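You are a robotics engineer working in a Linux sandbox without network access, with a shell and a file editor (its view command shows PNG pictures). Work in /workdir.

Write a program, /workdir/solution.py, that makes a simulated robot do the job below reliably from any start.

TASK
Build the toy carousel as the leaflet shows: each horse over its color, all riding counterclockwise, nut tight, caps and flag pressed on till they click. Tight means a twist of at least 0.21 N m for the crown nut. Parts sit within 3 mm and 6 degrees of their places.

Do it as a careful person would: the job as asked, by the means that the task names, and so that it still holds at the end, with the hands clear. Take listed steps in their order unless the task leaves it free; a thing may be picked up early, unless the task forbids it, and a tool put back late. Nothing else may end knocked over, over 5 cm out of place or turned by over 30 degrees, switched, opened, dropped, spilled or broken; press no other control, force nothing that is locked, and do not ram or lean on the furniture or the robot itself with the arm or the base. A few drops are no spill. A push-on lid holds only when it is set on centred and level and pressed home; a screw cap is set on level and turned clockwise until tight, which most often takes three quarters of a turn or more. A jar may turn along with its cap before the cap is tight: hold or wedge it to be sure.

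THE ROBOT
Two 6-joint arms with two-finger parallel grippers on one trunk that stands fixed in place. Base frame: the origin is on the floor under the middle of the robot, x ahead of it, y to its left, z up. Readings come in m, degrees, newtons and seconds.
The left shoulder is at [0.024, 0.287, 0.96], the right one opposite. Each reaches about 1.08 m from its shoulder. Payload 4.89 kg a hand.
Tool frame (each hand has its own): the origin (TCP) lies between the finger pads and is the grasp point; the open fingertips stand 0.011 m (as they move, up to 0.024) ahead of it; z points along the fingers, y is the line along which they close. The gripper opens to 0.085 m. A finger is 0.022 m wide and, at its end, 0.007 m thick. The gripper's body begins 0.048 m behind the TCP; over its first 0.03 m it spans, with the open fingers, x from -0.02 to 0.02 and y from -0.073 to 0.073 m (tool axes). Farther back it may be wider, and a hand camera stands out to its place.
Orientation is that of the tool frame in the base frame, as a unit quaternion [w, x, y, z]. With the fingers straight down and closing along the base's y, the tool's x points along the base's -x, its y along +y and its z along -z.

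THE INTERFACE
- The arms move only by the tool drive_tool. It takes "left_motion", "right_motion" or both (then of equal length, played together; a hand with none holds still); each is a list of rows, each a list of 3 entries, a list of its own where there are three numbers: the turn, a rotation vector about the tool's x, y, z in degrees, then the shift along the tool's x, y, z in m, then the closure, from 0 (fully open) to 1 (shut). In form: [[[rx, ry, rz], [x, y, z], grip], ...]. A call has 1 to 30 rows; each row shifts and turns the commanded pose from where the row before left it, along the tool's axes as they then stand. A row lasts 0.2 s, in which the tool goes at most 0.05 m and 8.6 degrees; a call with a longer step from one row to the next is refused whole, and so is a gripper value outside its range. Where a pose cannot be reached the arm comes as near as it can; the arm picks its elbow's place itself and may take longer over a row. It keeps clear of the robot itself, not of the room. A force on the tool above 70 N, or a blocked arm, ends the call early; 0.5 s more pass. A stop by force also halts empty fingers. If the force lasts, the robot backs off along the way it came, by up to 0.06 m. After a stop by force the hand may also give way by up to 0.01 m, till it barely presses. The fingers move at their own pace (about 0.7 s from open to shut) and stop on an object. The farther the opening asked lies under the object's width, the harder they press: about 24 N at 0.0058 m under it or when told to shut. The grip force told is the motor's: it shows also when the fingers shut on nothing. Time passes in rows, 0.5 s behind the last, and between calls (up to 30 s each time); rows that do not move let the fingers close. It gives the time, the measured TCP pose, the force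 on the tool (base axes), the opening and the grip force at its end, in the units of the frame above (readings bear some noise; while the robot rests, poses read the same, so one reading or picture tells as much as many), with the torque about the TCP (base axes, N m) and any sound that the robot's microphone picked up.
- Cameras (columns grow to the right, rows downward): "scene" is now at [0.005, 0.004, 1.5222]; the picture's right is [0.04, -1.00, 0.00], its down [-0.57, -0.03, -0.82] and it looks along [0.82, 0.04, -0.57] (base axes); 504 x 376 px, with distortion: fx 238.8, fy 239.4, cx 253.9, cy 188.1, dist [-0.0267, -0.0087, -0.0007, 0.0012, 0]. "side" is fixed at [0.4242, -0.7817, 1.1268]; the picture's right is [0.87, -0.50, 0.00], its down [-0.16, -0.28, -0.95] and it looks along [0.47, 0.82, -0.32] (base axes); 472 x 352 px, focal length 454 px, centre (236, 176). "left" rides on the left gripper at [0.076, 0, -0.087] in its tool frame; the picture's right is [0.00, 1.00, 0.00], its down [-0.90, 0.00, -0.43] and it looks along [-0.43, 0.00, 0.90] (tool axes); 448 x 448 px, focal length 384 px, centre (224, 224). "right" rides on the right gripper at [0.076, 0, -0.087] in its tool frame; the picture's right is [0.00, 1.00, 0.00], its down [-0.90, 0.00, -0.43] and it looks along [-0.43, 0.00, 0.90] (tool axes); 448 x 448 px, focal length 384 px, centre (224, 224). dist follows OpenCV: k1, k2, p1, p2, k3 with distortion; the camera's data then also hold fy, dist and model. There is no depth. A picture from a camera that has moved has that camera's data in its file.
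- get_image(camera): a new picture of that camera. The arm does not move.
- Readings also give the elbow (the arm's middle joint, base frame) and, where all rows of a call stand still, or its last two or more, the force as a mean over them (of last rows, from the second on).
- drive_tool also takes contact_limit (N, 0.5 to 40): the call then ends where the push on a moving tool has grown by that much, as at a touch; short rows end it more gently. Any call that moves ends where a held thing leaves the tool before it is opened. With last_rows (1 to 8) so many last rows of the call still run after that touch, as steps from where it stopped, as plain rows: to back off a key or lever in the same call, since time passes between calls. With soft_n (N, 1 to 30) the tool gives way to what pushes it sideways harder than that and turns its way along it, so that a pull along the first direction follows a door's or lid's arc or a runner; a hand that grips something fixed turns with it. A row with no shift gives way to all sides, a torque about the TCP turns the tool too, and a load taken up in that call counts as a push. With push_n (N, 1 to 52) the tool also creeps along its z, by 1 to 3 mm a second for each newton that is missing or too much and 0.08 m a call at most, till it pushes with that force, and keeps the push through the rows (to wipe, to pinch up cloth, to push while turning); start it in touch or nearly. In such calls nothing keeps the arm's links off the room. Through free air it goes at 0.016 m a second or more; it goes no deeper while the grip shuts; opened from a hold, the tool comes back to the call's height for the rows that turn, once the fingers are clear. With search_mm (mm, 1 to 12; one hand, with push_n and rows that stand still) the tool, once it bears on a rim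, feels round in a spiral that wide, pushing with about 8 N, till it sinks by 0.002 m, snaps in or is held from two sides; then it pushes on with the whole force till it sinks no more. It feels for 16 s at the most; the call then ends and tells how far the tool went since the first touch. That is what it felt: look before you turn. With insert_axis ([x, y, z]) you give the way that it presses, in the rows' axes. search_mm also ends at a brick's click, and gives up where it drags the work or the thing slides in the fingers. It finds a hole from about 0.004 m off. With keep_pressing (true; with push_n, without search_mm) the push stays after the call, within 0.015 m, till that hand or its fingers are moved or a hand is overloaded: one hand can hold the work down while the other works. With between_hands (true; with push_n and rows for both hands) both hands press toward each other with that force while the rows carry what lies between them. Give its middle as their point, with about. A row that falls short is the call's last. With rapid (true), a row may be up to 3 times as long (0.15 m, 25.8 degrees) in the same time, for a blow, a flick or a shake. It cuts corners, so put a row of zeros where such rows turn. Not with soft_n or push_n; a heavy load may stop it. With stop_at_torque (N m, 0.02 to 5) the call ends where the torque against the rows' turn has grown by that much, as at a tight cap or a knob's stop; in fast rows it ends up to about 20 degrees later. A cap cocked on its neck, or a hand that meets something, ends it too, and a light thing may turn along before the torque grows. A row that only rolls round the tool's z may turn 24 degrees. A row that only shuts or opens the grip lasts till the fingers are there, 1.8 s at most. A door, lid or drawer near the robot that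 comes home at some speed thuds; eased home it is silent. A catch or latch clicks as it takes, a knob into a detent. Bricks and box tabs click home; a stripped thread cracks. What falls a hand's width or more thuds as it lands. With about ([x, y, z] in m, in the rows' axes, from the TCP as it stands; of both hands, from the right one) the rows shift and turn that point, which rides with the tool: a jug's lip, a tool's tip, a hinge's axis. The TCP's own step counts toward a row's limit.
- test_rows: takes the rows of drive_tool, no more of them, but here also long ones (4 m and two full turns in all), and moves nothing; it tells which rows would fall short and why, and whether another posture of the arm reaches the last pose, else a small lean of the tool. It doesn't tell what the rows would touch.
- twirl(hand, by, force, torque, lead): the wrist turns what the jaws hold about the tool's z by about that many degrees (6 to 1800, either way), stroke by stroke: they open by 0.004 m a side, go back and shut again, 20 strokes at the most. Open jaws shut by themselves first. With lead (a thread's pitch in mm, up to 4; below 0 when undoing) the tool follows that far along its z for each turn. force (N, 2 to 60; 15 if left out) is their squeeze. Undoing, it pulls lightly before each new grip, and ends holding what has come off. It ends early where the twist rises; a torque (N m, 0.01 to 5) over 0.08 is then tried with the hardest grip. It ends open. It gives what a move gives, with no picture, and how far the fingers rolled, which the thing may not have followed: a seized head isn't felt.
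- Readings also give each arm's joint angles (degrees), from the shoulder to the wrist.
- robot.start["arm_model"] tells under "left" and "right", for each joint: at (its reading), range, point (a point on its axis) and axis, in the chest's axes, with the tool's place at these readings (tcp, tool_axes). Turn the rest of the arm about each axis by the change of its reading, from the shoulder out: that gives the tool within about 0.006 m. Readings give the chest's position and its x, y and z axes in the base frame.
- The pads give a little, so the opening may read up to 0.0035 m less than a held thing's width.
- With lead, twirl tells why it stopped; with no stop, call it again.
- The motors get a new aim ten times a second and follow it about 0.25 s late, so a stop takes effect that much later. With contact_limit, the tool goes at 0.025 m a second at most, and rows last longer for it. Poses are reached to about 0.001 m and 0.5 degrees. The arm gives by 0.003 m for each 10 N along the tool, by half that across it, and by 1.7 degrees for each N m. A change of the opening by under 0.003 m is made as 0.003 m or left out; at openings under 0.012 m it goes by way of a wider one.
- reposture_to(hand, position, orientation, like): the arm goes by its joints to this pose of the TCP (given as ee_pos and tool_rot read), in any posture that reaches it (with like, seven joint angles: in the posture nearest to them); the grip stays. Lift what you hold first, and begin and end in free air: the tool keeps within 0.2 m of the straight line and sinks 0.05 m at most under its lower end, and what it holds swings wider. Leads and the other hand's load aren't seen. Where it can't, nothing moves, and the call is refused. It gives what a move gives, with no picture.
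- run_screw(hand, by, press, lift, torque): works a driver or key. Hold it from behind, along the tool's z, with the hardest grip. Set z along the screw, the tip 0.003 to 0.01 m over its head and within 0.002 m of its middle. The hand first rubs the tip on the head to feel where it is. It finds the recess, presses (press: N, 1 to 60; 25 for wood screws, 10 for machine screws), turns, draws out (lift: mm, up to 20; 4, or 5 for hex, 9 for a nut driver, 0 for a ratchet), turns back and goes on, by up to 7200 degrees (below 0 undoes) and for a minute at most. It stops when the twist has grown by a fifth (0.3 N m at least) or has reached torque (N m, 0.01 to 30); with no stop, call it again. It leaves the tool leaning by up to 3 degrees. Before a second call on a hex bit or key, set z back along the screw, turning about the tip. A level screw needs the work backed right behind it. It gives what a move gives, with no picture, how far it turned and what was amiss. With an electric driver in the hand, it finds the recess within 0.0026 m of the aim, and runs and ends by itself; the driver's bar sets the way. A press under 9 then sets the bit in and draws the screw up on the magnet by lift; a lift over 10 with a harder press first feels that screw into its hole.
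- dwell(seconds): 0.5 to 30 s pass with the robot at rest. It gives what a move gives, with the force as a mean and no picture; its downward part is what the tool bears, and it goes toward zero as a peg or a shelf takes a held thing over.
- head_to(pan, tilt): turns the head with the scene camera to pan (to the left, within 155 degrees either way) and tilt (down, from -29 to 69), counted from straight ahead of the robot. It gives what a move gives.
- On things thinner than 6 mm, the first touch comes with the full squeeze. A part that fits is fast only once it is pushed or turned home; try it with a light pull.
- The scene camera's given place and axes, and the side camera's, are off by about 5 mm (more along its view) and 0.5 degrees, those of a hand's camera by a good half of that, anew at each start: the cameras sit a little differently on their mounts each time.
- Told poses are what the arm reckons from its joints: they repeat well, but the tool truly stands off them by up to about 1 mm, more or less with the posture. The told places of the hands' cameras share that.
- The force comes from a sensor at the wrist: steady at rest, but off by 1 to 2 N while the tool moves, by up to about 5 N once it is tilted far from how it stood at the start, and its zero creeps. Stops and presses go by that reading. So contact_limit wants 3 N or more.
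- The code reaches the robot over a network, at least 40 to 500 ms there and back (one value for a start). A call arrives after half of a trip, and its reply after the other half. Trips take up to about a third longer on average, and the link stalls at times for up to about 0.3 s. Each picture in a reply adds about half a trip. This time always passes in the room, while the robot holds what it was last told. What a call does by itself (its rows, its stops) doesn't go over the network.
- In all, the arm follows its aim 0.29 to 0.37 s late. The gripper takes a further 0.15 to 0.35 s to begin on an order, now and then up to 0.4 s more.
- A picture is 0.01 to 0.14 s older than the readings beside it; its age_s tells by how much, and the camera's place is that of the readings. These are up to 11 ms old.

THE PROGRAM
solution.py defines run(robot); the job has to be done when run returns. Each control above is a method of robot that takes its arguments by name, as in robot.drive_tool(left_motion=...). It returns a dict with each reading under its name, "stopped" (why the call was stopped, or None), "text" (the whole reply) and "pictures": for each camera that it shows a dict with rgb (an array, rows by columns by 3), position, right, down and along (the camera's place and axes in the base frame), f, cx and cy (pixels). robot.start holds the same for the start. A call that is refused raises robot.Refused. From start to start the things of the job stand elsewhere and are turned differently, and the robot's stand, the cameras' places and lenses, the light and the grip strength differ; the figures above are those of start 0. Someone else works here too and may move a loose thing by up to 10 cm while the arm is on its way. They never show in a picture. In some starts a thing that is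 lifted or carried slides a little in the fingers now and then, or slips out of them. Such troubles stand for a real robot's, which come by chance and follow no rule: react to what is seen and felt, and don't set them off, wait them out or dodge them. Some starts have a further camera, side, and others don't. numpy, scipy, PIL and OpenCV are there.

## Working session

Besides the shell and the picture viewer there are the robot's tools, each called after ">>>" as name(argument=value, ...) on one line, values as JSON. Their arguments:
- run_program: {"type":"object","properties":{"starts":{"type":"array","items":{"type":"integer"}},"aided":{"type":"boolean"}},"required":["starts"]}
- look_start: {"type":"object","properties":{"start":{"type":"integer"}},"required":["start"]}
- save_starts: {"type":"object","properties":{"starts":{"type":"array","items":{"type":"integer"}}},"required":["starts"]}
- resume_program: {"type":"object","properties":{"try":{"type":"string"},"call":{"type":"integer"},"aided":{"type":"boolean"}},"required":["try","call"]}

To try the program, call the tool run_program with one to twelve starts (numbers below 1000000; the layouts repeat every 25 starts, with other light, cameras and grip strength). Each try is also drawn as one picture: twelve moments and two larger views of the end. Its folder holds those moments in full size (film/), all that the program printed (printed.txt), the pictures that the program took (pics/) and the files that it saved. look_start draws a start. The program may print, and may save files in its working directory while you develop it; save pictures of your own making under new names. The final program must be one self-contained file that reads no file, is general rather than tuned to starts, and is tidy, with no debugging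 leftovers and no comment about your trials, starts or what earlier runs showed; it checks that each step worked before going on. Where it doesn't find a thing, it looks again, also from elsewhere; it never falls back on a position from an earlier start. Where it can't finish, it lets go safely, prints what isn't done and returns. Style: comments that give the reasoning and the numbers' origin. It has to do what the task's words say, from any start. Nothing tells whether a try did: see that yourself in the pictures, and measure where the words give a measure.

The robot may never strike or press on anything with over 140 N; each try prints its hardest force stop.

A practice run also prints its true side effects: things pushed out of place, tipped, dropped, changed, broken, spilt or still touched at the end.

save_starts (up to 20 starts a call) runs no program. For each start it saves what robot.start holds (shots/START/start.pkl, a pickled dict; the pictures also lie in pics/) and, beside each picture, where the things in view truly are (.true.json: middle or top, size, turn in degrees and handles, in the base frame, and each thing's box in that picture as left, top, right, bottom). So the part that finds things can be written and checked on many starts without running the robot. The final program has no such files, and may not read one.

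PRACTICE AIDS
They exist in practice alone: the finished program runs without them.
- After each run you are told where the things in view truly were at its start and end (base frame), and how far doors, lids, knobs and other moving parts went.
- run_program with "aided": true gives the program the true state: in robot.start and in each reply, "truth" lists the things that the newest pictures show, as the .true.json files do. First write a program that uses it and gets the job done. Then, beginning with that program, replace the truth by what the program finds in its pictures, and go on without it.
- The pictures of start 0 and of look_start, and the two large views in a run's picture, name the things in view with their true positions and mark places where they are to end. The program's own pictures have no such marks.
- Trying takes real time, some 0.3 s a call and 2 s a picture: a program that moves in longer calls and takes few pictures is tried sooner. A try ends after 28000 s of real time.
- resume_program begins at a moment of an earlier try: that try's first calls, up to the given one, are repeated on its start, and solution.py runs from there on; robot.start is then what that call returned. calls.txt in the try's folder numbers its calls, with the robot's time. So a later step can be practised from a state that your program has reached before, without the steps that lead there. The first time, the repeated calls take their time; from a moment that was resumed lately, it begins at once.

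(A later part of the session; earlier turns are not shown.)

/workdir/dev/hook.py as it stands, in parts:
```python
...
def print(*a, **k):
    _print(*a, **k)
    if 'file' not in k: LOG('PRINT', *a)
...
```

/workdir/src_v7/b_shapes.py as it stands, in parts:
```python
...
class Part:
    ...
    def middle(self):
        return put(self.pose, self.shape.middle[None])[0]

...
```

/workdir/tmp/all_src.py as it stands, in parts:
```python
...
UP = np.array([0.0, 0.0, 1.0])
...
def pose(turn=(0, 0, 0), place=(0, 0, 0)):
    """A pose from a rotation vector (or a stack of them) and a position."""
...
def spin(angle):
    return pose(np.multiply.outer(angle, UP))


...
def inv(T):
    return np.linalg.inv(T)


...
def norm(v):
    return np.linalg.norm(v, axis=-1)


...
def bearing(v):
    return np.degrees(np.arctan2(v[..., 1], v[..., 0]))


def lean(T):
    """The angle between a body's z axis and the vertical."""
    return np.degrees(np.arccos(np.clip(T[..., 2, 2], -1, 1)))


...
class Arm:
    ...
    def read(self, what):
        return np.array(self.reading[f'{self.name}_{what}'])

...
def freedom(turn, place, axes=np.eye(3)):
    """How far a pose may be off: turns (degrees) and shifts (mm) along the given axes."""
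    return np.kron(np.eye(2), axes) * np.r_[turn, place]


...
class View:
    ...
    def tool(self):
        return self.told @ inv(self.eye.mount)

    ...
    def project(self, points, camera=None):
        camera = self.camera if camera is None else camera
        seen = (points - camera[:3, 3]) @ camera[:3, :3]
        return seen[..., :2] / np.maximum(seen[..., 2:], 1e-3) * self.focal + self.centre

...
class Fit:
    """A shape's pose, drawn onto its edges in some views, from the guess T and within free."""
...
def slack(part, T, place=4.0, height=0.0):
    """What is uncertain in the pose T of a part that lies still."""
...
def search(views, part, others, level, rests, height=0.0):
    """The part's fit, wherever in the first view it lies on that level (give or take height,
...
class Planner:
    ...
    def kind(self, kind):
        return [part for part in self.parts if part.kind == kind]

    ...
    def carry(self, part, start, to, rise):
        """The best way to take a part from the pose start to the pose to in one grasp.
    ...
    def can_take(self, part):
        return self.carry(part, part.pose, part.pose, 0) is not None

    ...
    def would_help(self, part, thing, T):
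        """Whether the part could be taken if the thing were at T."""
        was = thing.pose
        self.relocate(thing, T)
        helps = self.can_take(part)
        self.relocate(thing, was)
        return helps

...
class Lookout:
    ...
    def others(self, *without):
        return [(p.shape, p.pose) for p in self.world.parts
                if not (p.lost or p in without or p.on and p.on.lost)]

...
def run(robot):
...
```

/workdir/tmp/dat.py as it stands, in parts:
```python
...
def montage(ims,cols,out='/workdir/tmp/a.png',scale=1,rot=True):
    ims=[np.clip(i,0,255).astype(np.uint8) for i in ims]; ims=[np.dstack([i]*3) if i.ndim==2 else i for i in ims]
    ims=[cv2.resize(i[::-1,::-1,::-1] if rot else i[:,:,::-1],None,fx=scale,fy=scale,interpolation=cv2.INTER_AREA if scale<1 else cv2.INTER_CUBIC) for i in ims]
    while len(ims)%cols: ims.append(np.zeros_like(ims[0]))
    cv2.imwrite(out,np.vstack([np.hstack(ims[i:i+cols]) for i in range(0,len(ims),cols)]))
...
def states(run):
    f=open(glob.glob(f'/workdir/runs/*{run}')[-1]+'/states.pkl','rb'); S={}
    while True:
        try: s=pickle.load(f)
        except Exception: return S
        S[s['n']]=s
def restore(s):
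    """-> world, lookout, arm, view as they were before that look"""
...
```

```bash
cd /workdir; sed -n 150,262p src/b_shapes.py; cd tmp; cat > t.py <<'EOF'
from dat import *
ims=[]
S=states('027_start101'); ims+=[restore(S[n])[3].rgb for n in (103,104,105)]
S=states('027_start102'); ims+=[restore(S[n])[3].rgb for n in (73,74,96)]
montage(ims,3)
w=restore(S[73])[0]; print(w.arms[0].limits, w.arms[1].limits)
EOF
OMP_NUM_THREADS=1 python t.py
```

```text
    'nut': (179.4, 26.6, 7.5),
    'flag': (196.3, 9.7, 2),
}


def seat_of(kind, disc):
    """A part's place in the deck's frame, over a disc or (None) on the rod. A quarter turn
    from the outward direction makes a horse ride counterclockwise."""
    return shift(z=STEPS[kind][0] * MM) @ (SEATS[disc] @ spin(90) if disc else shift())


DECK = Shape(
    [Turned([(105.6, 0, 'red'), (105.6, 8, 'red'), (103.6, 10, 'red'), (100, 10, 'wood'),
             (100, 28.3, 'wood'), (98.2, 30, 'wood'), (3.75, 30, 'gold'), *ROD_OUTLINE])]
    + [Turned([(18.9, 0, c), (4.05, 0, 'dark'), (0, 0, None)], SEATS[c][:3, 3] / MM + 30.2 * UP)
       for c in COLOURS],
    [ring_of_balls(90, 16, 16, 24)], is_round=True, heart=28)
ROD_END = Shape([Turned([(3.75, 165, 'gold'), *ROD_OUTLINE])], is_round=True)
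RACK = Shape(
    [box((-115, 115), (-22, 22), (0, 23.8), 'wood')]
    + [Turned([(4.85, 0, 'dark'), (0, 0, None)], (48 * k, 0, 23.9)) for k in range(-2, 3)],
    [chain((-104, y, 12), (104, y, 12), 12, 15) for y in (-11, 11)])
COLUMN = Shape(
    [Turned([(0, 0, 'dark'), (4.4, 0, 'cream'), (18.3, 0, 'cream'), (19.1, 0.8, 'cream'),
             (19.1, 8, 'red'), (19.1, 17, 'cream'), (19.1, 48, 'red'), (19.1, 57, 'cream'),
             (19.1, 88, 'red'), (19.1, 97, 'cream'), (19.1, 104.2, 'cream'),
             (18.3, 105, 'cream'), (4.4, 105, 'dark'), (0, 105, None)])],
    [chain((0, 0, 19), (0, 0, 86), 19, 6)], is_round=True)
POLE = Shape(
    [Turned([(0, 0, 'gold'), (3.8, 0, 'gold'), (3.8, 41, 'gold'), (7.15, 41, 'gold'),
             (7.15, 53.2, 'gold'), (3.8, 53.2, 'gold'), (3.8, 104.4, 'gold'),
             (2.5, 108.5, 'gold'), (0, 108.5, None)])],
    [chain((0, 0, 4), (0, 0, 105), 4, 18), chain((0, 0, 45), (0, 0, 49), 7.2, 2)],
    is_round=True)
CAP = Shape(
    [Turned([(0, 0, 'dark'), (4, 0, 'red'), (8.6, 0, 'red'), (8.85, 12, 'red'),
             (8.35, 13.8, 'red'), (6.4, 15.7, 'red'), (3.75, 16.5, 'red'), (0, 16.5, None)])],
    [[(0, 0, 8.3, 8.9)]], is_round=True)
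CANOPY = Shape(
    [Turned([(104.4, 0, 'stripes'), (104.4, 13.4, 'stripes'), (60, 25.6, 'stripes'),
             (14.85, 41.4, 'blue'), (14.85, 55.4, 'blue'), (4.4, 55.4, 'dark'), (0, 55.4, None)])],
    [ring_of_balls(97, 8, 8, 40), ring_of_balls(60, 14, 12, 16), [(0, 0, 41, 15)]],
    is_round=True, heart=50)
NUT = Shape(
    [Turned([(0, 0, 'dark'), (4.05, 0, 'gold'), (10, 0, 'gold'), (10, 2.5, 'gold'),
             (13.5, 2.5, 'gold'), (13.5, 12.6, 'gold'), (4.05, 12.6, 'dark'), (0, 12.6, None)])],
    [ring_of_balls(7.5, 6.3, 6.3, 8)], is_round=True)
FLAG = Shape(
    [Turned([(0, 0, 'dark'), (3.1, 0, 'blue'), (9.5, 0, 'blue'), (9.5, 12.7, 'blue'),
             (8.3, 14.8, 'blue'), (5.3, 16.6, 'blue'), (1.05, 16.6, 'gold'),
             (1.05, 43.3, 'gold'), (0, 43.3, None)]),
     Plate([(0.5, 27.3), (25.8, 34.8), (0.5, 41.7)], (-0.4, 0.4), 'gold')],
    [[(0, 0, 8.5, 9.5)], chain((0, 0, 20), (0, 0, 42), 2, 7), chain((4, 0, 31), (24, 0, 35), 2, 5),
     chain((4, 0, 39), (18, 0, 36), 2, 4)], heart=9)


def horse_shape(colour):
    """The horse looks along its x axis."""
    body = [(-28.6, 0), (-20.2, 0), (-16.9, 12), (-10.9, 20), (11.3, 20), (16.3, 11.8), (18.5, 0),
            (26.8, 0), (24.8, 15.3), (26.7, 32.3), (24.5, 43.3), (26.4, 45.2), (34.8, 42.5),
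            (37.1, 46.3), (37.5, 48.8), (25.1, 59.6), (22.2, 65.3), (19.2, 59.3), (13.1, 53.1),
            (8.4, 39.3), (-17.9, 39.3), (-20.7, 38.4), (-26.2, 32.4), (-24.4, 15.7)]
    tail = [(-24.1, 35.6), (-31, 36.1), (-33.7, 34.3), (-36.5, 26.4), (-33.8, 15), (-29.7, 28.5)]
    mane = [(8.6, 41.3), (6.8, 43.4), (10, 54.2), (15.2, 60.8), (19.6, 60.7), (12.8, 53.4)]
    return Shape(
        [Plate(body, (-7.85, 7.85), colour), Plate(tail, (-3.45, 3.45), 'brown'),
         Plate(mane, (-3.45, 3.45), 'brown'), box((-9.9, 8.1), (-8, 8), (26.5, 38.8), 'gold'),
         Turned([(4.7, 0, 'dark'), (0, 0, None)], (0, 0, 39.4))],
        [chain((-28, 0, 30), (20, 0, 32), 8, 7), chain((16, 0, 50), (22, 0, 60), 8, 2),
         [(31, 0, 49, 8)], chain((-23, 0, 8), (-19, 0, 19), 8, 2),
         chain((22, 0, 8), (19, 0, 19), 8, 2)])


class Part:
    """One thing on the table, with what is known of it."""

    def __init__(self, kind, shape, colour, name=None):
        self.kind, self.shape, self.colour, self.name = kind, shape, colour, name or kind
        self.pose = None        # where it was last seen
        self.lost = True        # it isn't there, or hasn't been seen yet
        self.fallen = False     # it may lie in any way
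        self.on = None          # the rack or the deck, if that carries it
        self.disc = None        # the colour that it stands over, or is on its way to
        self.fast = False       # it has clicked, or is tight
        self.clicks = 0         # how many clicks had been heard before it was put on
        self.tries = 0          # how often it was taken anew, or else pressed or turned
        self.stops = 0          # how often it was set down on the table
        self.nudges = 0         # how often it was pushed free, or set right

    def middle(self):
        return put(self.pose, self.shape.middle[None])[0]

    def posts(self, T=None):
        """Upright cylinders (x, y, top, radius), standing on the table, that cover it."""
        T = self.pose if T is None else T
        if self.shape.is_round and is_upright(T):
            rz = self.shape.solids[0].rz
            rz = np.vstack([np.linspace(a, b, 2 + int(min(abs(b - a)) / (2 * MM)))
                            for a, b in zip(rz, rz[1:])])
            rz = np.unique(rz, axis=0)
            rz = rz[(rz[:, None] <= rz).all(2).sum(1) == 1]
            return np.c_[put(T, rz[:, 1:] * UP), rz[:, 0]]
        balls = self.shape.balls
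        return np.c_[put(T, balls[:, :3]) + balls[:, 3:] * UP, balls[:, 3]]


def make_kit():
    """All parts, the big ones first: once found, they aren't mistaken for smaller ones."""
    return ([Part('deck', DECK, 'wood'), Part('canopy', CANOPY, 'blue'), Part('rack', RACK, 'wood'),
             Part('column', COLUMN, 'cream')]
            + [Part('horse', horse_shape(c), c, c + ' horse') for c in COLOURS]
            + [Part('pole', POLE, 'gold') for _ in COLOURS]
            + [Part('flag', FLAG, 'blue'), Part('nut', NUT, 'gold')]
[[-170.  170.]
 [ -95.  112.]
 [   2.  164.]
 [ -66.  273.]
 [-170.  170.]
 [-175.  175.]] [[-170.  170.]
 [ -95.  112.]
 [   2.  164.]
 [ -66.  273.]
 [-170.  170.]
 [-175.  175.]]
```

View /workdir/tmp/a.png

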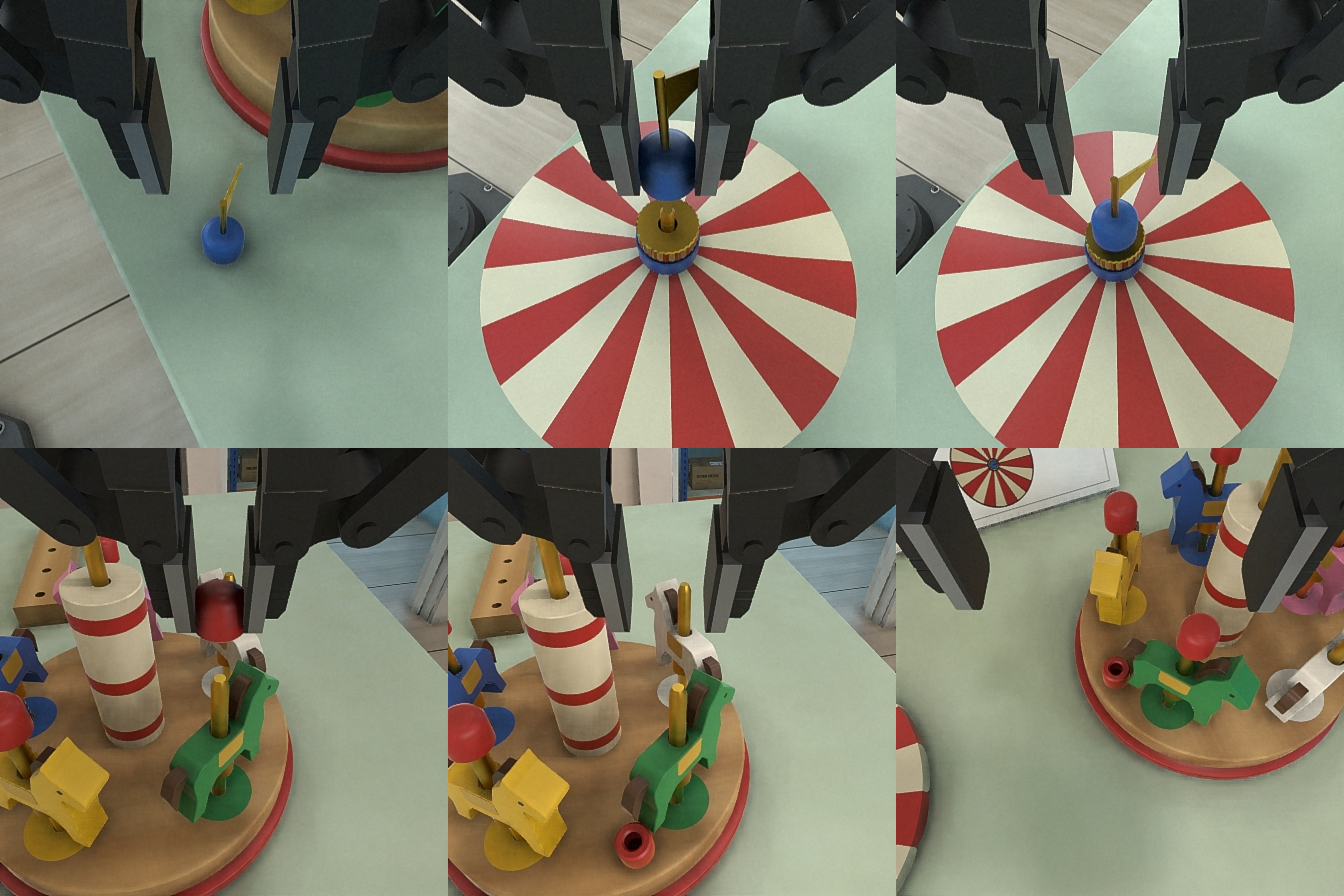

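```bash
cd /workdir; sed -n 138,152p src/b_shapes.py; grep -E "found#.* cap|DROP|slipped|FIND" runs/027_start102/dev.txt | head -14 | cut -c1-150; cd tmp; cat > t.py <<'EOF'
from dat import *
ims=[]
S=states('027_start102')
def crop(v,p,r=45):
    c=v.project(p).astype(int); c=np.clip(c,r,448-r); return cv2.resize(v.rgb[c[1]-r:c[1]+r,c[0]-r:c[0]+r],(400,400),interpolation=cv2.INTER_CUBIC)
for n in (71,72,73,79,92,93,66,67):
    w,lo,arm,v=restore(S[n])
    if arm.load: p=(v.tool@arm.grasp)[:3,3]
    else:
        c=min(w.kind('cap'),key=lambda c:norm(c.pose[:3,3]-v.tool[:3,3])); p=c.middle(); print(n,p)
    ims.append(crop(v,p)*1.3)
montage(ims,4)
EOF
OMP_NUM_THREADS=1 python t.py
```

```text
ROD_OUTLINE = [(3.75, 189, 'gold'), (2.9, 189, 'gold'), (2.9, 204, 'gold'), (2.1, 206, 'gold'),
               (0, 206, None)]

# The leaflet's steps in their order. For each kind of part: the height of its seat, how far
# above the seat it first meets its pin or hole, and how far above it stops when it is only
# set on (caps and flag are then pressed home, the nut is screwed down).
STEPS = {
    'column': (30, 176, 0),
    'pole': (10, 20, 0),
    'horse': (44, 54.5, 0),
    'cap': (109, 9.5, 2),
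    'canopy': (124, 71, 0),
    'nut': (179.4, 26.6, 7.5),
    'flag': (196.3, 9.7, 2),
}
  35.2   found#9 cap [ 635.1 -337.5  739.7] lean 0  E[-0.9  0.5 -0.1] t0
  35.2   found#9 cap [651.3 -55.  739.7] lean 0  E[-0.7  0.  -0.1] t0
  35.2   found#9 cap [694.5 -41.3 739.7] lean 0  E[42.5 13.7 -0.1] t0
  35.2   found#9 cap [ 849.5 -182.4  739.7] lean 0  E[-139.5  -87.4   -0.1] t0
  35.2   found#9 cap [988.8 -94.7 739.7] lean 0  E[-0.2  0.3 -0.1] t0
 105.2 PRINT Trouble: the column slipped out of the fingers
 109.7 FIND column
 848.0 FIND cap@green
 866.2   found#78 cap@green [830.5 130.7 788.2] lean 174  E[-55.  22. -78.] t2
 889.8 PRINT Trouble: the cap slipped out of the fingers
 894.3 FIND cap@green
 919.1   found#83 cap@green [ 729.  -272.4  756.3] lean 177 
 958.0 FIND cap@green
 987.1   found#89 cap@green [650.5  -6.7 748.7] lean 91  E[ 0.6 -1.   0.6] t90
71 [ 0.85 -0.18  0.75]
79 [ 0.64 -0.34  0.75]
92 [0.66 0.   0.75]
66 [0.89 0.11 0.86]
67 [ 0.99 -0.09  0.75]
```

View /workdir/tmp/a.png

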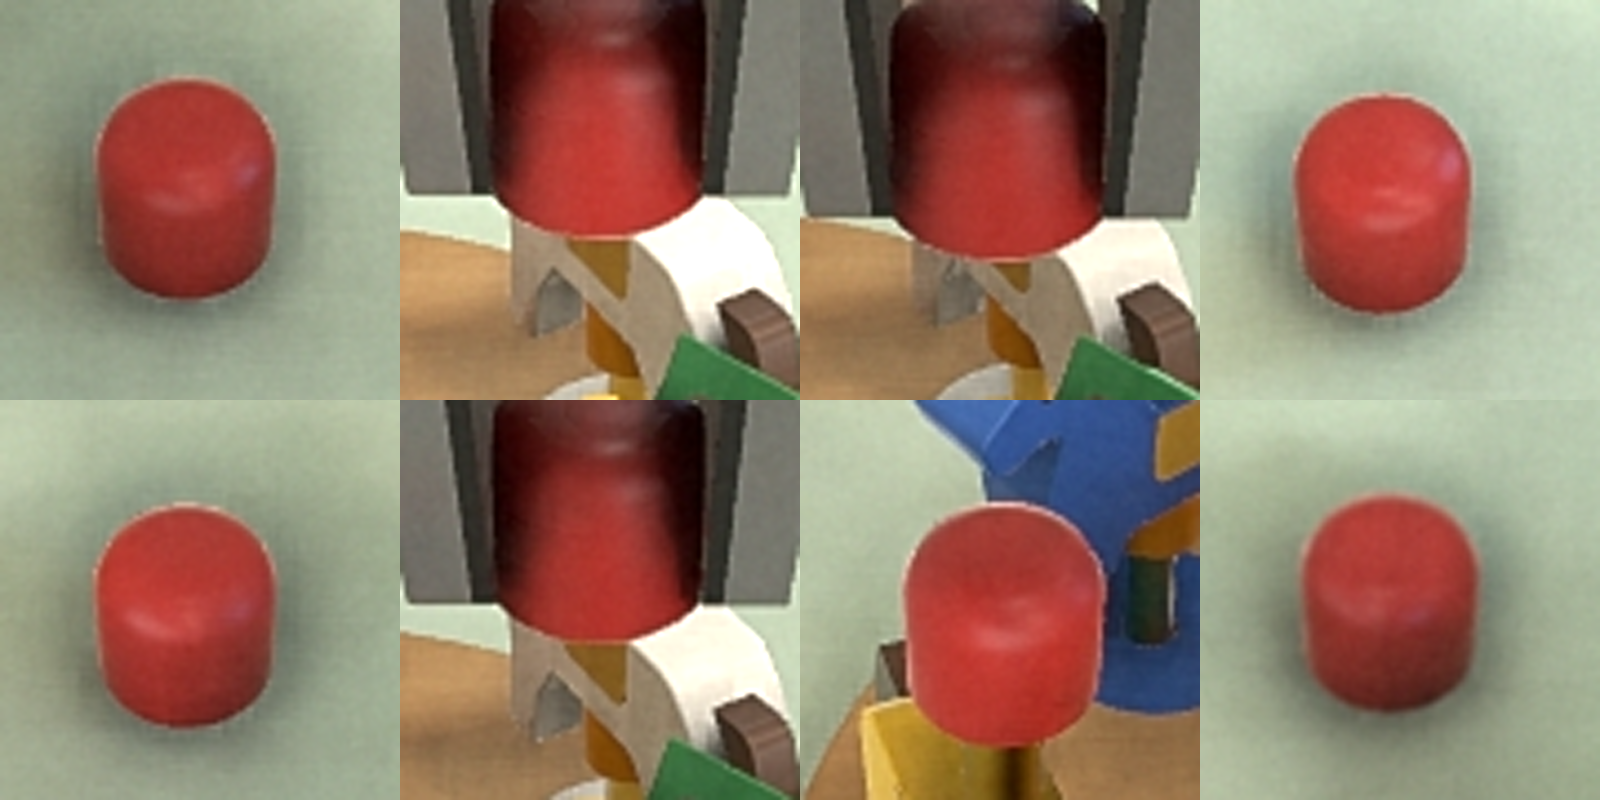

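```bash
cd /workdir/tmp; cat > st.py <<'EOF'
import glob,re,collections,numpy as np
seq=collections.defaultdict(list); sup=collections.defaultdict(list); wid=collections.defaultdict(list)
for d in sorted(glob.glob('/workdir/runs/01[5-9]*/dev.txt')+glob.glob('/workdir/runs/02*/dev.txt')):
    kind=None; cur=None; run=d.split('/')[-2]
    for l in open(d):
        m=re.search(r'PLAN (?:\w+ )?(column|pole|horse|cap|canopy|nut|flag) ',l)
        if m and 'none' not in l: kind=m.group(1); cur=[run]; seq[kind].append(cur); first=True
        if cur is None: continue
        m=re.search(r'down(\d+) (touch|free) h (\S+)',l)
        if m: cur.append(m.group(2)[0]+m.group(3))
        if 'search h' in l: cur.append('S'+l.split()[-1])
        if 'heard: snap' in l: cur.append('snap')
        if 'PRINT' in l: cur.append('['+l.split('PRINT')[1].strip()[9:40]+']')
        m=re.search(r'picked w(\S+)',l)
        if m: cur.append('w'+m.group(1))
        m=re.search(r'\*flag s(\S+)',l)
        if m: cur.append('s'+m.group(1))
        if 'SET RIGHT' in l: cur.append('SR')
        if 'PRESS' in l or 'TIGHTEN' in l: cur.append('P')
print('caps',len(seq['cap']))
for c in seq['cap']:
    h=[x for x in c[1:] if x[0] in 'tf']
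    if h and (len(h)>1 or float(h[0][1:])>3.2): print(' '.join(c)[:170])
print('flags')
for c in seq['flag']:
    if any(x[0] in 'tf' for x in c[1:]): print(' '.join(c)[:120].replace('_start',':'))
EOF
python st.py
```

```text
caps 398
016_start25 w16.7 t8.8 t9.0 t8.9 f1.1 snap
017_start39 w16.7 t9.7 t9.7 t9.7 t9.8 t9.8 t9.6 t9.8 t9.8 t9.6 t9.8 t9.7 t9.8 t9.8 t9.8 t9.9 t9.5 t10.1 t9.6 t9.9 t9.8 t9.9 t9.9 t9.8 t9.6 t9.9 t9.7 t9.6 t9.7 t9.7 t9.8 [
017_start39 w16.7 t8.1 t8.0 t8.1 t7.9 t8.1 t8.0 t8.2 t8.0 t8.0 t8.1 t7.9 t7.9 t7.9 t8.0 t7.8 t7.7 t7.9 t7.9 t8.0 t7.8 t8.1 t8.1 t8.1 t8.0 t8.2 t8.3 t8.1 t8.2 t8.1 t8.3 [t
017_start39 w16.7 t8.9 t8.9 t9.0 t8.9 t8.9 t8.9 t8.8 t8.9 t8.7 t8.8 t9.0 t9.1 t9.0 t8.8 t8.9 t9.2 t9.0 t9.1 t9.0 t8.8 t9.1 t9.0 t9.1 t9.2 t9.0 t9.1 t9.2 t9.2 t9.3 t8.8 [t
017_start39 w16.7 t9.8 t9.9 t9.7 t9.6 t9.7 t9.4 t9.9 t9.2 t9.8 t9.7 t9.0 t9.2 t8.9 t9.1 t9.0 t9.1 t9.2 t9.0 t9.1 t9.0 t8.7 t8.8 t8.6 t8.7 t8.5 t8.7 t8.9 t8.7 t8.7 t8.7 [t
017_start39 w16.7 t9.4 t9.0 t9.1 t9.2 t9.1 t8.9 t9.1 t9.0 t9.1 t9.2 t8.7 t8.8 t8.6 t8.6 t8.4 t8.4 t8.7 t8.7 t8.6 t8.4 t8.9 t9.0 t8.8 t8.9 t9.1 t8.7 t9.0 t8.9 t8.9 t8.9 [t
017_start39 w16.7 t8.9 t8.7 t8.9 t8.9 t9.0 t8.7 t8.9 t8.9 t8.9 t8.8 t9.1 t9.3 t9.3 t8.8 t9.1 t9.1 t9.2 t8.9 t9.0 t9.1 t8.9 t8.7 t9.0 t8.9 t9.0 t8.7 t8.9 t9.1 t8.9 t8.9 [t
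018_start44 w16.8 t9.3 t9.2 t9.0 t9.3 t9.2 f2.0 snap
024_start68 w16.3 t8.2 t8.6 t8.7 f1.4 snap
024_start71 w16.7 t8.3 t8.2 t8.1 t8.3 f1.3 snap
027_start102 w16.8 t6.5 t6.5 t6.5 t6.4 t6.4 t6.6 t6.5 [the cap did not stay in its pla]
flags
015:27 w20.0 s0.93 t5.9 t5.8 t5.7 t5.7 t5.7 t5.7 f5.4 P snap
016:25 w20.1 s0.88 t7.6 f2.9 P snap
016:26 w19.9 s0.66 t2.4 P snap
016:30 w20.0 s0.79 f2.5 P snap
016:32 w20.0 s0.96 t8.8 f2.5 P snap
016:33 w20.0 s0.68 f2.1 P snap
018:45 w20.0 s0.84 s0.83 t8.2 f3.0 P snap
018:46 w20.0 s0.85 f2.4 P snap
018:48 w20.0 s0.71 s0.72 t9.3 f3.8 SR P snap [stopped in row 4 (right hand): ]
020:49 w20.0 s0.91 f1.9 P snap
020:50 w20.0 s0.86 f1.6 P snap
020:51 w19.9 s0.91 f2.0 P snap
020:52 w20.0 s0.91 f1.8 P snap
020:53 w20.0 s0.87 f2.4 P snap
020:54 w20.0 s0.84 f1.7 P snap
020:55 w20.0 s0.69 t4.5 t1.8 P snap
020:56 w20.0 s0.83 f2.0 P snap
020:58 w20.1 s0.91 t3.8 P snap
021:57 w20.0 s0.91 t1.4 P snap
022:62 w20.0 s0.91 f1.6 P snap
022:63 w20.0 s0.91 f2.3 P snap [stopped in row 4 (right hand): ]
024:65 w20.1 s0.72 f2.1 P snap
024:66 w20.1 s0.70 t2.1 P snap
024:67 w20.0 s0.90 t7.5 f2.0 P snap
024:68 w20.1 s0.88 f2.9 P snap
024:69 w20.0 s0.83 f1.8 P snap
024:70 w20.0 s0.91 t7.6 f2.6 P snap [stopped in row 4 (right hand): ]
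024:71 w20.0 s0.91 f1.9 P snap
024:72 w20.0 s0.92 f1.8 P snap
024:73 w19.9 s0.76 t2.7 P snap
024:74 w19.8 s0.92 t7.8 f2.5 P snap
024:75 w20.0 s0.85 t7.9 f2.8 P snap
024:76 w20.1 s0.88 f2.0 P snap
026:89 w20.1 s0.92 f1.8 P snap
026:92 w19.9 s0.92 t7.5 f2.0 P snap
026:93 w20.0 s0.88 f2.1 P snap
026:94 w20.0 s0.82 f2.2 P snap
026:97 w20.0 s0.89 f2.2 P snap [the flag did not stay in its pl] P
027:100 w19.9 s0.87 f1.9 P snap
027:101 w20.1 s0.55 t8.1 f4.7 t4.6 snap t2.4 SR SR SR SR SR P
027:103 w20.1 s0.90 f2.4 P snap
027:104 w20.0 s0.91 f2.0 P snap
027:106 w20.1 s0.94 f1.8 P snap
027:107 w19.8 s0.90 f2.6 P snap
027:108 w20.0 s0.92 f2.2 P snap
027:109 w19.9 s0.88 f1.7 P snap
027:97 w20.0 s0.90 f1.4 P snap
027:99 w19.9 s0.88 t7.9 f2.1 P snap
```

```bash
cd /workdir/tmp; cat > st2.py <<'EOF'
from dat import *
import re,os
for d in sorted(glob.glob('/workdir/runs/01[0-9]*/dev.txt')+glob.glob('/workdir/runs/02[47]*/dev.txt')):
    t=open(d).read(); run=d.split('/')[-2]
    if '*flag' not in t or not os.path.exists(d.replace('dev.txt','states.pkl')): continue
    S=states(run); out=[]; w=None
    for l in t.split('\n'):
        m=re.search(r'picked w(\S+)',l)
        if m: w=m.group(1)
        m=re.search(r'look#(\d+) (\w).*\*flag s(\S+)',l)
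        if m and int(m.group(1)) in S:
            s=S[int(m.group(1))]; g=s['grasp']; y=inv(g)[:3,1]
            out.append('%s w%s/%.1f a%.0f s%s'%(m.group(2),w,s['width']*1000,(bearing(y[:2])-90+90)%180-90,m.group(3)))
    print(run[:3],run[9:],' | '.join(out))
EOF
OMP_NUM_THREADS=1 timeout 550 python st2.py
```

```text
014 27 l w18.5/18.5 a-87 s0.88 | r w18.5/18.5 a87 s0.96 | r w18.5/18.5 a86 s0.96 | r w18.5/18.5 a85 s0.96 | r w18.5/18.5 a86 s0.96 | r w18.5/18.5 a86 s0.96 | r w18.5/18.5 a86 s0.96 | r w18.5/18.5 a86 s0.96 | r w18.5/18.5 a87 s0.95 | r w18.5/18.5 a87 s0.97 | r w18.5/18.5 a87 s0.95 | r w18.5/18.5 a87 s0.97 | r w18.5/18.5 a86 s0.96 | r w18.5/18.5 a86 s0.94 | r w18.5/18.5 a87 s0.96 | r w18.5/18.5 a86 s0.96 | r w18.5/18.5 a86 s0.96 | r w18.5/18.5 a86 s0.96 | r w18.7/18.7 a86 s0.97 | l w18.5/18.5 a-88 s0.92 | l w18.5/18.5 a-87 s0.92 | l w18.5/18.5 a-87 s0.93 | l w18.5/18.5 a-87 s0.92 | l w18.5/18.5 a-87 s0.92 | l w18.5/18.5 a-87 s0.93 | l w18.5/18.5 a-87 s0.93 | l w18.5/18.5 a-86 s0.91 | l w18.5/18.5 a-87 s0.91 | l w18.5/18.5 a-87 s0.91 | l w18.5/18.5 a-87 s0.94 | l w18.5/18.5 a-87 s0.91 | l w18.5/18.5 a-88 s0.93 | l w18.5/18.5 a-87 s0.90 | l w18.5/18.5 a-88 s0.92 | l w18.5/18.5 a-87 s0.92 | l w18.5/18.5 a-87 s0.93 | l w18.5/18.5 a-87 s0.91 | l w18.5/18.5 a-87 s0.91 | l w18.5/18.5 a-87 s0.91 | l w18.5/18.5 a-85 s0.91
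014 28 l w18.5/18.5 a47 s0.97 | l w18.5/18.5 a46 s0.95 | l w18.5/18.5 a46 s0.95 | l w18.5/18.5 a47 s0.94 | l w18.9/18.9 a48 s0.94 | l w18.5/18.5 a47 s0.97 | l w18.5/18.5 a48 s0.94 | l w18.5/18.5 a48 s0.98 | l w18.5/18.5 a48 s0.96 | l w18.5/18.5 a47 s0.97 | l w18.5/18.5 a47 s0.97 | l w18.5/18.5 a47 s0.95 | l w18.5/18.5 a47 s0.97 | l w18.5/18.5 a47 s0.95 | l w18.5/18.5 a48 s0.95 | l w18.5/18.5 a48 s0.96 | l w18.5/18.5 a48 s0.97 | l w18.5/18.5 a48 s0.96 | l w18.5/18.5 a48 s0.97 | l w18.5/18.5 a49 s0.96 | l w18.5/18.5 a51 s0.94 | l w18.5/18.5 a47 s0.79 | l w18.5/18.5 a48 s0.53 | l w18.5/18.5 a48 s0.95 | l w18.5/18.5 a47 s0.61 | l w18.5/18.5 a47 s0.76 | l w18.5/18.5 a49 s0.94 | l w18.5/18.5 a53 s0.80 | l w18.5/18.5 a50 s0.52 | l w18.5/18.5 a-2 s0.57 | l w18.5/18.5 a23 s0.30 | r w18.5/18.5 a-21 s0.35 | r w18.5/18.5 a0 s0.50 | r w18.5/18.5 a19 s0.34 | r w18.5/18.5 a15 s0.36 | r w18.5/18.5 a15 s0.40 | r w18.5/18.5 a14 s0.41 | r w18.5/18.5 a14 s0.40
014 29 r w18.3/18.3 a-87 s0.95 | l w18.3/18.3 a-87 s0.92 | r w18.3/18.3 a86 s0.93 | r w18.3/18.3 a85 s0.96 | r w18.3/18.3 a85 s0.97 | r w18.3/18.3 a85 s0.95 | r w18.3/18.3 a85 s0.94 | r w18.3/18.3 a86 s0.96 | r w18.3/18.3 a85 s0.98 | r w18.3/18.3 a86 s0.97 | r w18.9/18.9 a85 s0.95 | r w18.3/18.3 a85 s0.97 | r w18.3/18.3 a84 s0.96 | r w18.9/18.9 a85 s0.96 | r w18.3/18.3 a85 s0.93 | r w18.3/18.3 a85 s0.97 | r w18.3/18.3 a84 s0.94 | r w18.3/18.3 a84 s0.96 | r w18.9/18.9 a84 s0.95 | r w18.3/18.3 a85 s0.96 | r w18.9/18.9 a84 s0.97 | r w18.9/18.9 a85 s0.95 | r w18.3/18.3 a85 s0.96 | r w18.3/18.3 a85 s0.94 | r w18.9/18.9 a85 s0.96 | r w18.3/18.3 a84 s0.97 | r w18.3/18.3 a84 s0.97 | r w18.9/18.9 a86 s0.97 | r w18.3/18.3 a87 s0.97 | r w18.3/18.3 a85 s0.95 | l w18.3/18.3 a-88 s0.96 | l w18.3/18.3 a-88 s0.93 | l w18.3/18.3 a-88 s0.95 | l w18.3/18.3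 a-88 s0.93 | l w18.9/18.9 a-88 s0.94 | l w18.3/18.3 a-88 s0.94 | l w18.3/18.3 a-88 s0.95 | l w18.3/18.3 a-88 s0.93 | l w18.3/18.3 a-89 s0.93 | l w18.3/18.3 a-88 s0.93
015 27 r w18.5/18.5 a88 s0.93 | l w20.0/20.0 a25 s0.93
016 25 l w18.3/18.3 a89 s0.85 | l w20.1/20.1 a25 s0.88
016 26 l w18.4/18.4 a-87 s0.92 | l w19.9/19.9 a25 s0.66
016 30 l w18.4/18.4 a86 s0.91 | r w20.0/20.0 a25 s0.79
016 32 l w18.4/18.4 a70 s0.96 | l w20.0/20.0 a25 s0.96
016 33 l w18.5/18.5 a87 s0.94 | l w20.0/20.0 a25 s0.68
018 45 l w18.4/18.4 a-89 s0.89 | r w18.4/18.4 a87 s0.94 | r w18.4/18.4 a-43 s0.76 | l w20.0/20.0 a25 s0.84 | l w20.0/20.0 a25 s0.83
018 46 l w18.4/18.4 a48 s0.83 | l w20.0/20.0 a25 s0.85
018 48 l w18.4/18.4 a-88 s0.96 | r w18.4/18.4 a87 s0.93 | r w20.0/20.0 a25 s0.71 | r w20.0/20.0 a25 s0.72
024 65 l w18.5/18.5 a-86 s0.92 | r w20.1/20.1 a25 s0.72
024 66 l w18.5/18.5 a-88 s0.96 | r w18.5/18.5 a-89 s0.92 | l w20.1/20.1 a25 s0.70
024 67 l w18.4/18.4 a88 s0.91 | r w20.0/20.0 a25 s0.90
024 68 l w18.4/18.4 a-88 s0.91 | l w20.1/20.1 a25 s0.88
024 69 l w18.3/18.3 a88 s0.94 | l w20.0/20.0 a25 s0.83
024 70 l w18.3/18.3 a-89 s0.97 | r w18.3/18.3 a-85 s0.97 | l w20.0/20.0 a25 s0.91
024 71 l w18.4/18.4 a81 s0.92 | l w20.0/20.0 a25 s0.91
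024 72 l w18.4/18.4 a-87 s0.96 | r w18.4/18.4 a90 s0.93 | l w20.0/20.0 a25 s0.92
024 73 l w18.5/18.5 a-87 s0.96 | r w18.5/18.5 a88 s0.88 | r w19.9/19.9 a25 s0.76
024 74 l w18.2/18.2 a89 s0.91 | l w19.8/19.8 a25 s0.92
024 75 l w18.5/18.5 a89 s0.79 | l w20.0/20.0 a25 s0.85
024 76 l w18.2/18.2 a-86 s0.93 | l w20.1/20.1 a25 s0.88
027 100 l w18.4/18.4 a87 s0.93 | l w19.9/19.9 a25 s0.87
027 101 l w18.4/18.4 a-83 s0.95 | l w20.1/18.9 a25 s0.55
027 103 l w18.3/18.3 a85 s0.88 | l w20.1/20.1 a25 s0.90
027 104 l w18.4/18.4 a88 s0.96 | r w20.0/20.0 a25 s0.91
027 106 l w18.3/18.3 a2 s0.79 | l w20.1/20.1 a25 s0.94
027 107 l w18.2/18.2 a-2 s0.86 | l w19.8/19.8 a25 s0.90
027 108 l w18.5/18.5 a82 s0.89 | l w20.0/20.0 a25 s0.92
027 109 l w18.5/18.5 a88 s0.92 | l w19.9/19.9 a25 s0.88
027 97 l w18.7/18.7 a-87 s0.95 | r w18.5/18.5 a-89 s0.91 | l w20.0/20.0 a25 s0.90
027 99 l w18.3/18.3 a76 s0.98 | l w19.9/19.9 a25 s0.88
```

```bash
cd /workdir/tmp; cat > t.py <<'EOF'
from dat import *
S=states('027_start105')
for n in (8,9,10,11,51,52):
    w,lo,arm,v=restore(S[n]); part=[p for p in w.parts if p.name=='green horse'][0]
    if n<12:
        w2,lo2,_,_=restore(S[12]); part=[p for p in w2.parts if p.name=='green horse'][0]; lo=lo2
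    T=part.pose if n!=52 else v.tool@arm.grasp
    print(n,[('%.2f %.2f h%.2f n%d'%(f.support,f.agreement,f.share,f.count)) for t in (0,180) for f in [Fit([v],part.shape,T@spin(t),lo.others(part),slack(part,T,4,0),10)]])
S=states('027_start102'); w,lo,arm,v=restore(S[99]); cap=[p for p in w.kind('cap') if p.on is None][0]; print(cap.pose[:3,3],lean(cap.pose),w.can_take(cap))
for h in w.kind('horse'):
    if norm((h.pose-cap.pose)[:2,3])<0.06:
        for t in (-60,-40,-20,20,40,60):
            T=h.pose@spin(t); m=w.carry(h,h.pose,T,0); print(h.name,t,w.would_help(cap,h,T),m and (m.arm.name,round(m.cost,1)))
EOF
OMP_NUM_THREADS=1 python t.py
cat > t2.py <<'EOF'
from dat import *
import re,os
for d in sorted(glob.glob('/workdir/runs/01[5-9]*/dev.txt')+glob.glob('/workdir/runs/02[0-7]*/dev.txt')):
    t=open(d).read(); run=d.split('/')[-2]
    if '*flag' not in t: continue
    S=states(run); out=[]
    for m in re.finditer(r'look#(\d+) (\w)[^\n]*\*flag s(\S+)',t):
        s=S[int(m.group(1))]; w,lo,arm,v=restore(s); part=arm.load; a=(bearing(inv(s['grasp'])[:2,1])-90+90)%180-90
        if abs(a-25)>5: continue
        closing=v.tool[:3,1]; axes=np.transpose([np.cross(closing,UP),closing,UP]); free=freedom((0.5,1.5,0.7),(0.7,0.5,0.5),axes)
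        F=[Fit([v],part.shape,v.tool@arm.grasp@spin(k),lo.others(part),free,16,v.tool[:3,3]) for k in (0,-20,25)]
        out.append(' '.join('%.2f/%.2f/%d'%(f.support,f.agreement-f.strain**2/200,f.count) for f in F)+(' <<<' if np.argmax([f.agreement-f.strain**2/200 for f in F]) else ''))
    print(run[:3],run[9:],' | '.join(out),flush=True)
EOF
OMP_NUM_THREADS=1 timeout 500 python t2.py
```

```text
8 ['0.99 0.67 h0.70 n71', '0.99 0.78 h0.58 n97']
9 ['0.53 0.34 h1.00 n144', '0.96 0.77 h1.00 n146']
10 ['0.00 0.00 h0.00 n0', '0.00 0.00 h0.00 n0']
11 ['0.00 0.00 h0.00 n0', '0.00 0.00 h0.00 n0']
51 ['0.58 0.37 h1.00 n208', '1.00 0.75 h1.00 n384']
52 ['0.55 0.40 h1.00 n135', '0.92 0.67 h0.77 n303']
[0.83 0.13 0.79] 177.75017217477725 False
green horse -60 True None
green horse -40 True None
green horse -20 True None
green horse 20 False ('left', np.float64(4.7))
green horse 40 False ('left', np.float64(5.3))
green horse 60 True ('left', np.float64(6.3))
015 27 0.93/0.45/137 0.74/0.36/117 0.54/0.25/158
016 25 0.88/0.43/143 0.72/0.35/120 0.62/0.27/163
016 26 0.64/0.32/143 0.77/0.33/119 0.62/0.29/152 <<<
016 30 0.79/0.37/140 0.74/0.36/125 0.63/0.31/156
016 32 0.96/0.47/127 0.69/0.37/112 0.51/0.27/151
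016 33 0.68/0.31/154 0.72/0.36/127 0.62/0.30/155 <<<
018 45 0.84/0.42/140 0.75/0.32/126 0.55/0.24/158 | 0.83/0.44/138 0.75/0.36/124 0.60/0.29/152
018 46 0.85/0.47/141 0.73/0.40/125 0.61/0.29/144
018 48 0.71/0.36/142 0.76/0.34/123 0.69/0.29/148 | 0.74/0.38/142 0.74/0.36/124 0.69/0.32/150
020 49 0.91/0.48/131 0.75/0.38/117 0.61/0.27/148
020 50 0.86/0.41/148 0.76/0.34/130 0.69/0.29/152
020 51 0.91/0.47/138 0.67/0.37/119 0.53/0.29/155
020 52 0.91/0.49/136 0.65/0.36/119 0.54/0.27/152
020 53 0.87/0.45/132 0.79/0.40/114 0.60/0.29/152
020 54 0.84/0.52/141 0.71/0.42/138 0.64/0.37/154
020 55 0.69/0.32/148 0.75/0.35/123 0.62/0.29/166 <<<
020 56 0.83/0.46/137 0.72/0.40/116 0.55/0.29/157
020 58 0.91/0.51/129 0.70/0.41/114 0.50/0.29/149
021 57 0.91/0.47/131 0.80/0.42/118 0.71/0.37/142
022 62 0.91/0.49/125 0.75/0.39/116 0.67/0.34/133
022 63 0.91/0.48/150 0.76/0.37/133 0.69/0.33/152
024 65 0.72/0.35/141 0.75/0.37/122 0.69/0.34/139 <<<
024 66 0.70/0.35/138 0.79/0.40/120 0.63/0.33/149 <<<
024 67 0.90/0.48/126 0.70/0.39/108 0.49/0.28/149
024 68 0.88/0.43/135 0.79/0.39/118 0.63/0.29/154
024 69 0.83/0.42/142 0.76/0.33/123 0.60/0.26/161
024 70 0.91/0.51/126 0.65/0.39/120 0.52/0.31/139
024 71 0.91/0.47/133 0.76/0.38/118 0.62/0.32/144
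024 72 0.92/0.43/134 0.75/0.36/113 0.63/0.30/143
024 73 0.76/0.37/141 0.79/0.39/116 0.63/0.29/159 <<<
024 74 0.92/0.46/130 0.81/0.41/115 0.62/0.31/155
024 75 0.85/0.43/146 0.73/0.35/128 0.51/0.24/159
024 76 0.88/0.47/132 0.69/0.38/114 0.50/0.27/152
026 89 0.92/0.49/132 0.65/0.36/125 0.51/0.29/147
026 91 
026 92 0.92/0.49/139 0.66/0.37/130 0.53/0.30/153
026 93 0.88/0.43/126 0.72/0.38/109 0.55/0.26/134
026 94 0.82/0.43/140 0.76/0.41/120 0.64/0.32/161
026 97 0.89/0.42/128 0.79/0.39/113 0.65/0.32/141
027 100 0.87/0.44/145 0.78/0.36/127 0.61/0.28/161
027 101 0.51/0.22/133 0.79/0.31/122 0.47/0.19/150 <<<
027 103 0.90/0.41/126 0.73/0.39/113 0.59/0.29/155
027 104 0.91/0.54/137 0.71/0.41/132 0.62/0.37/146
027 106 0.94/0.48/142 0.77/0.40/127 0.70/0.33/148
027 107 0.90/0.47/136 0.77/0.42/117 0.69/0.32/135
027 108 0.92/0.50/139 0.68/0.38/129 0.54/0.31/154
027 109 0.88/0.45/136 0.77/0.36/110 0.62/0.28/139
027 97 0.90/0.42/139 0.76/0.37/114 0.64/0.31/150
027 99 0.88/0.46/127 0.76/0.35/114 0.63/0.30/140
```

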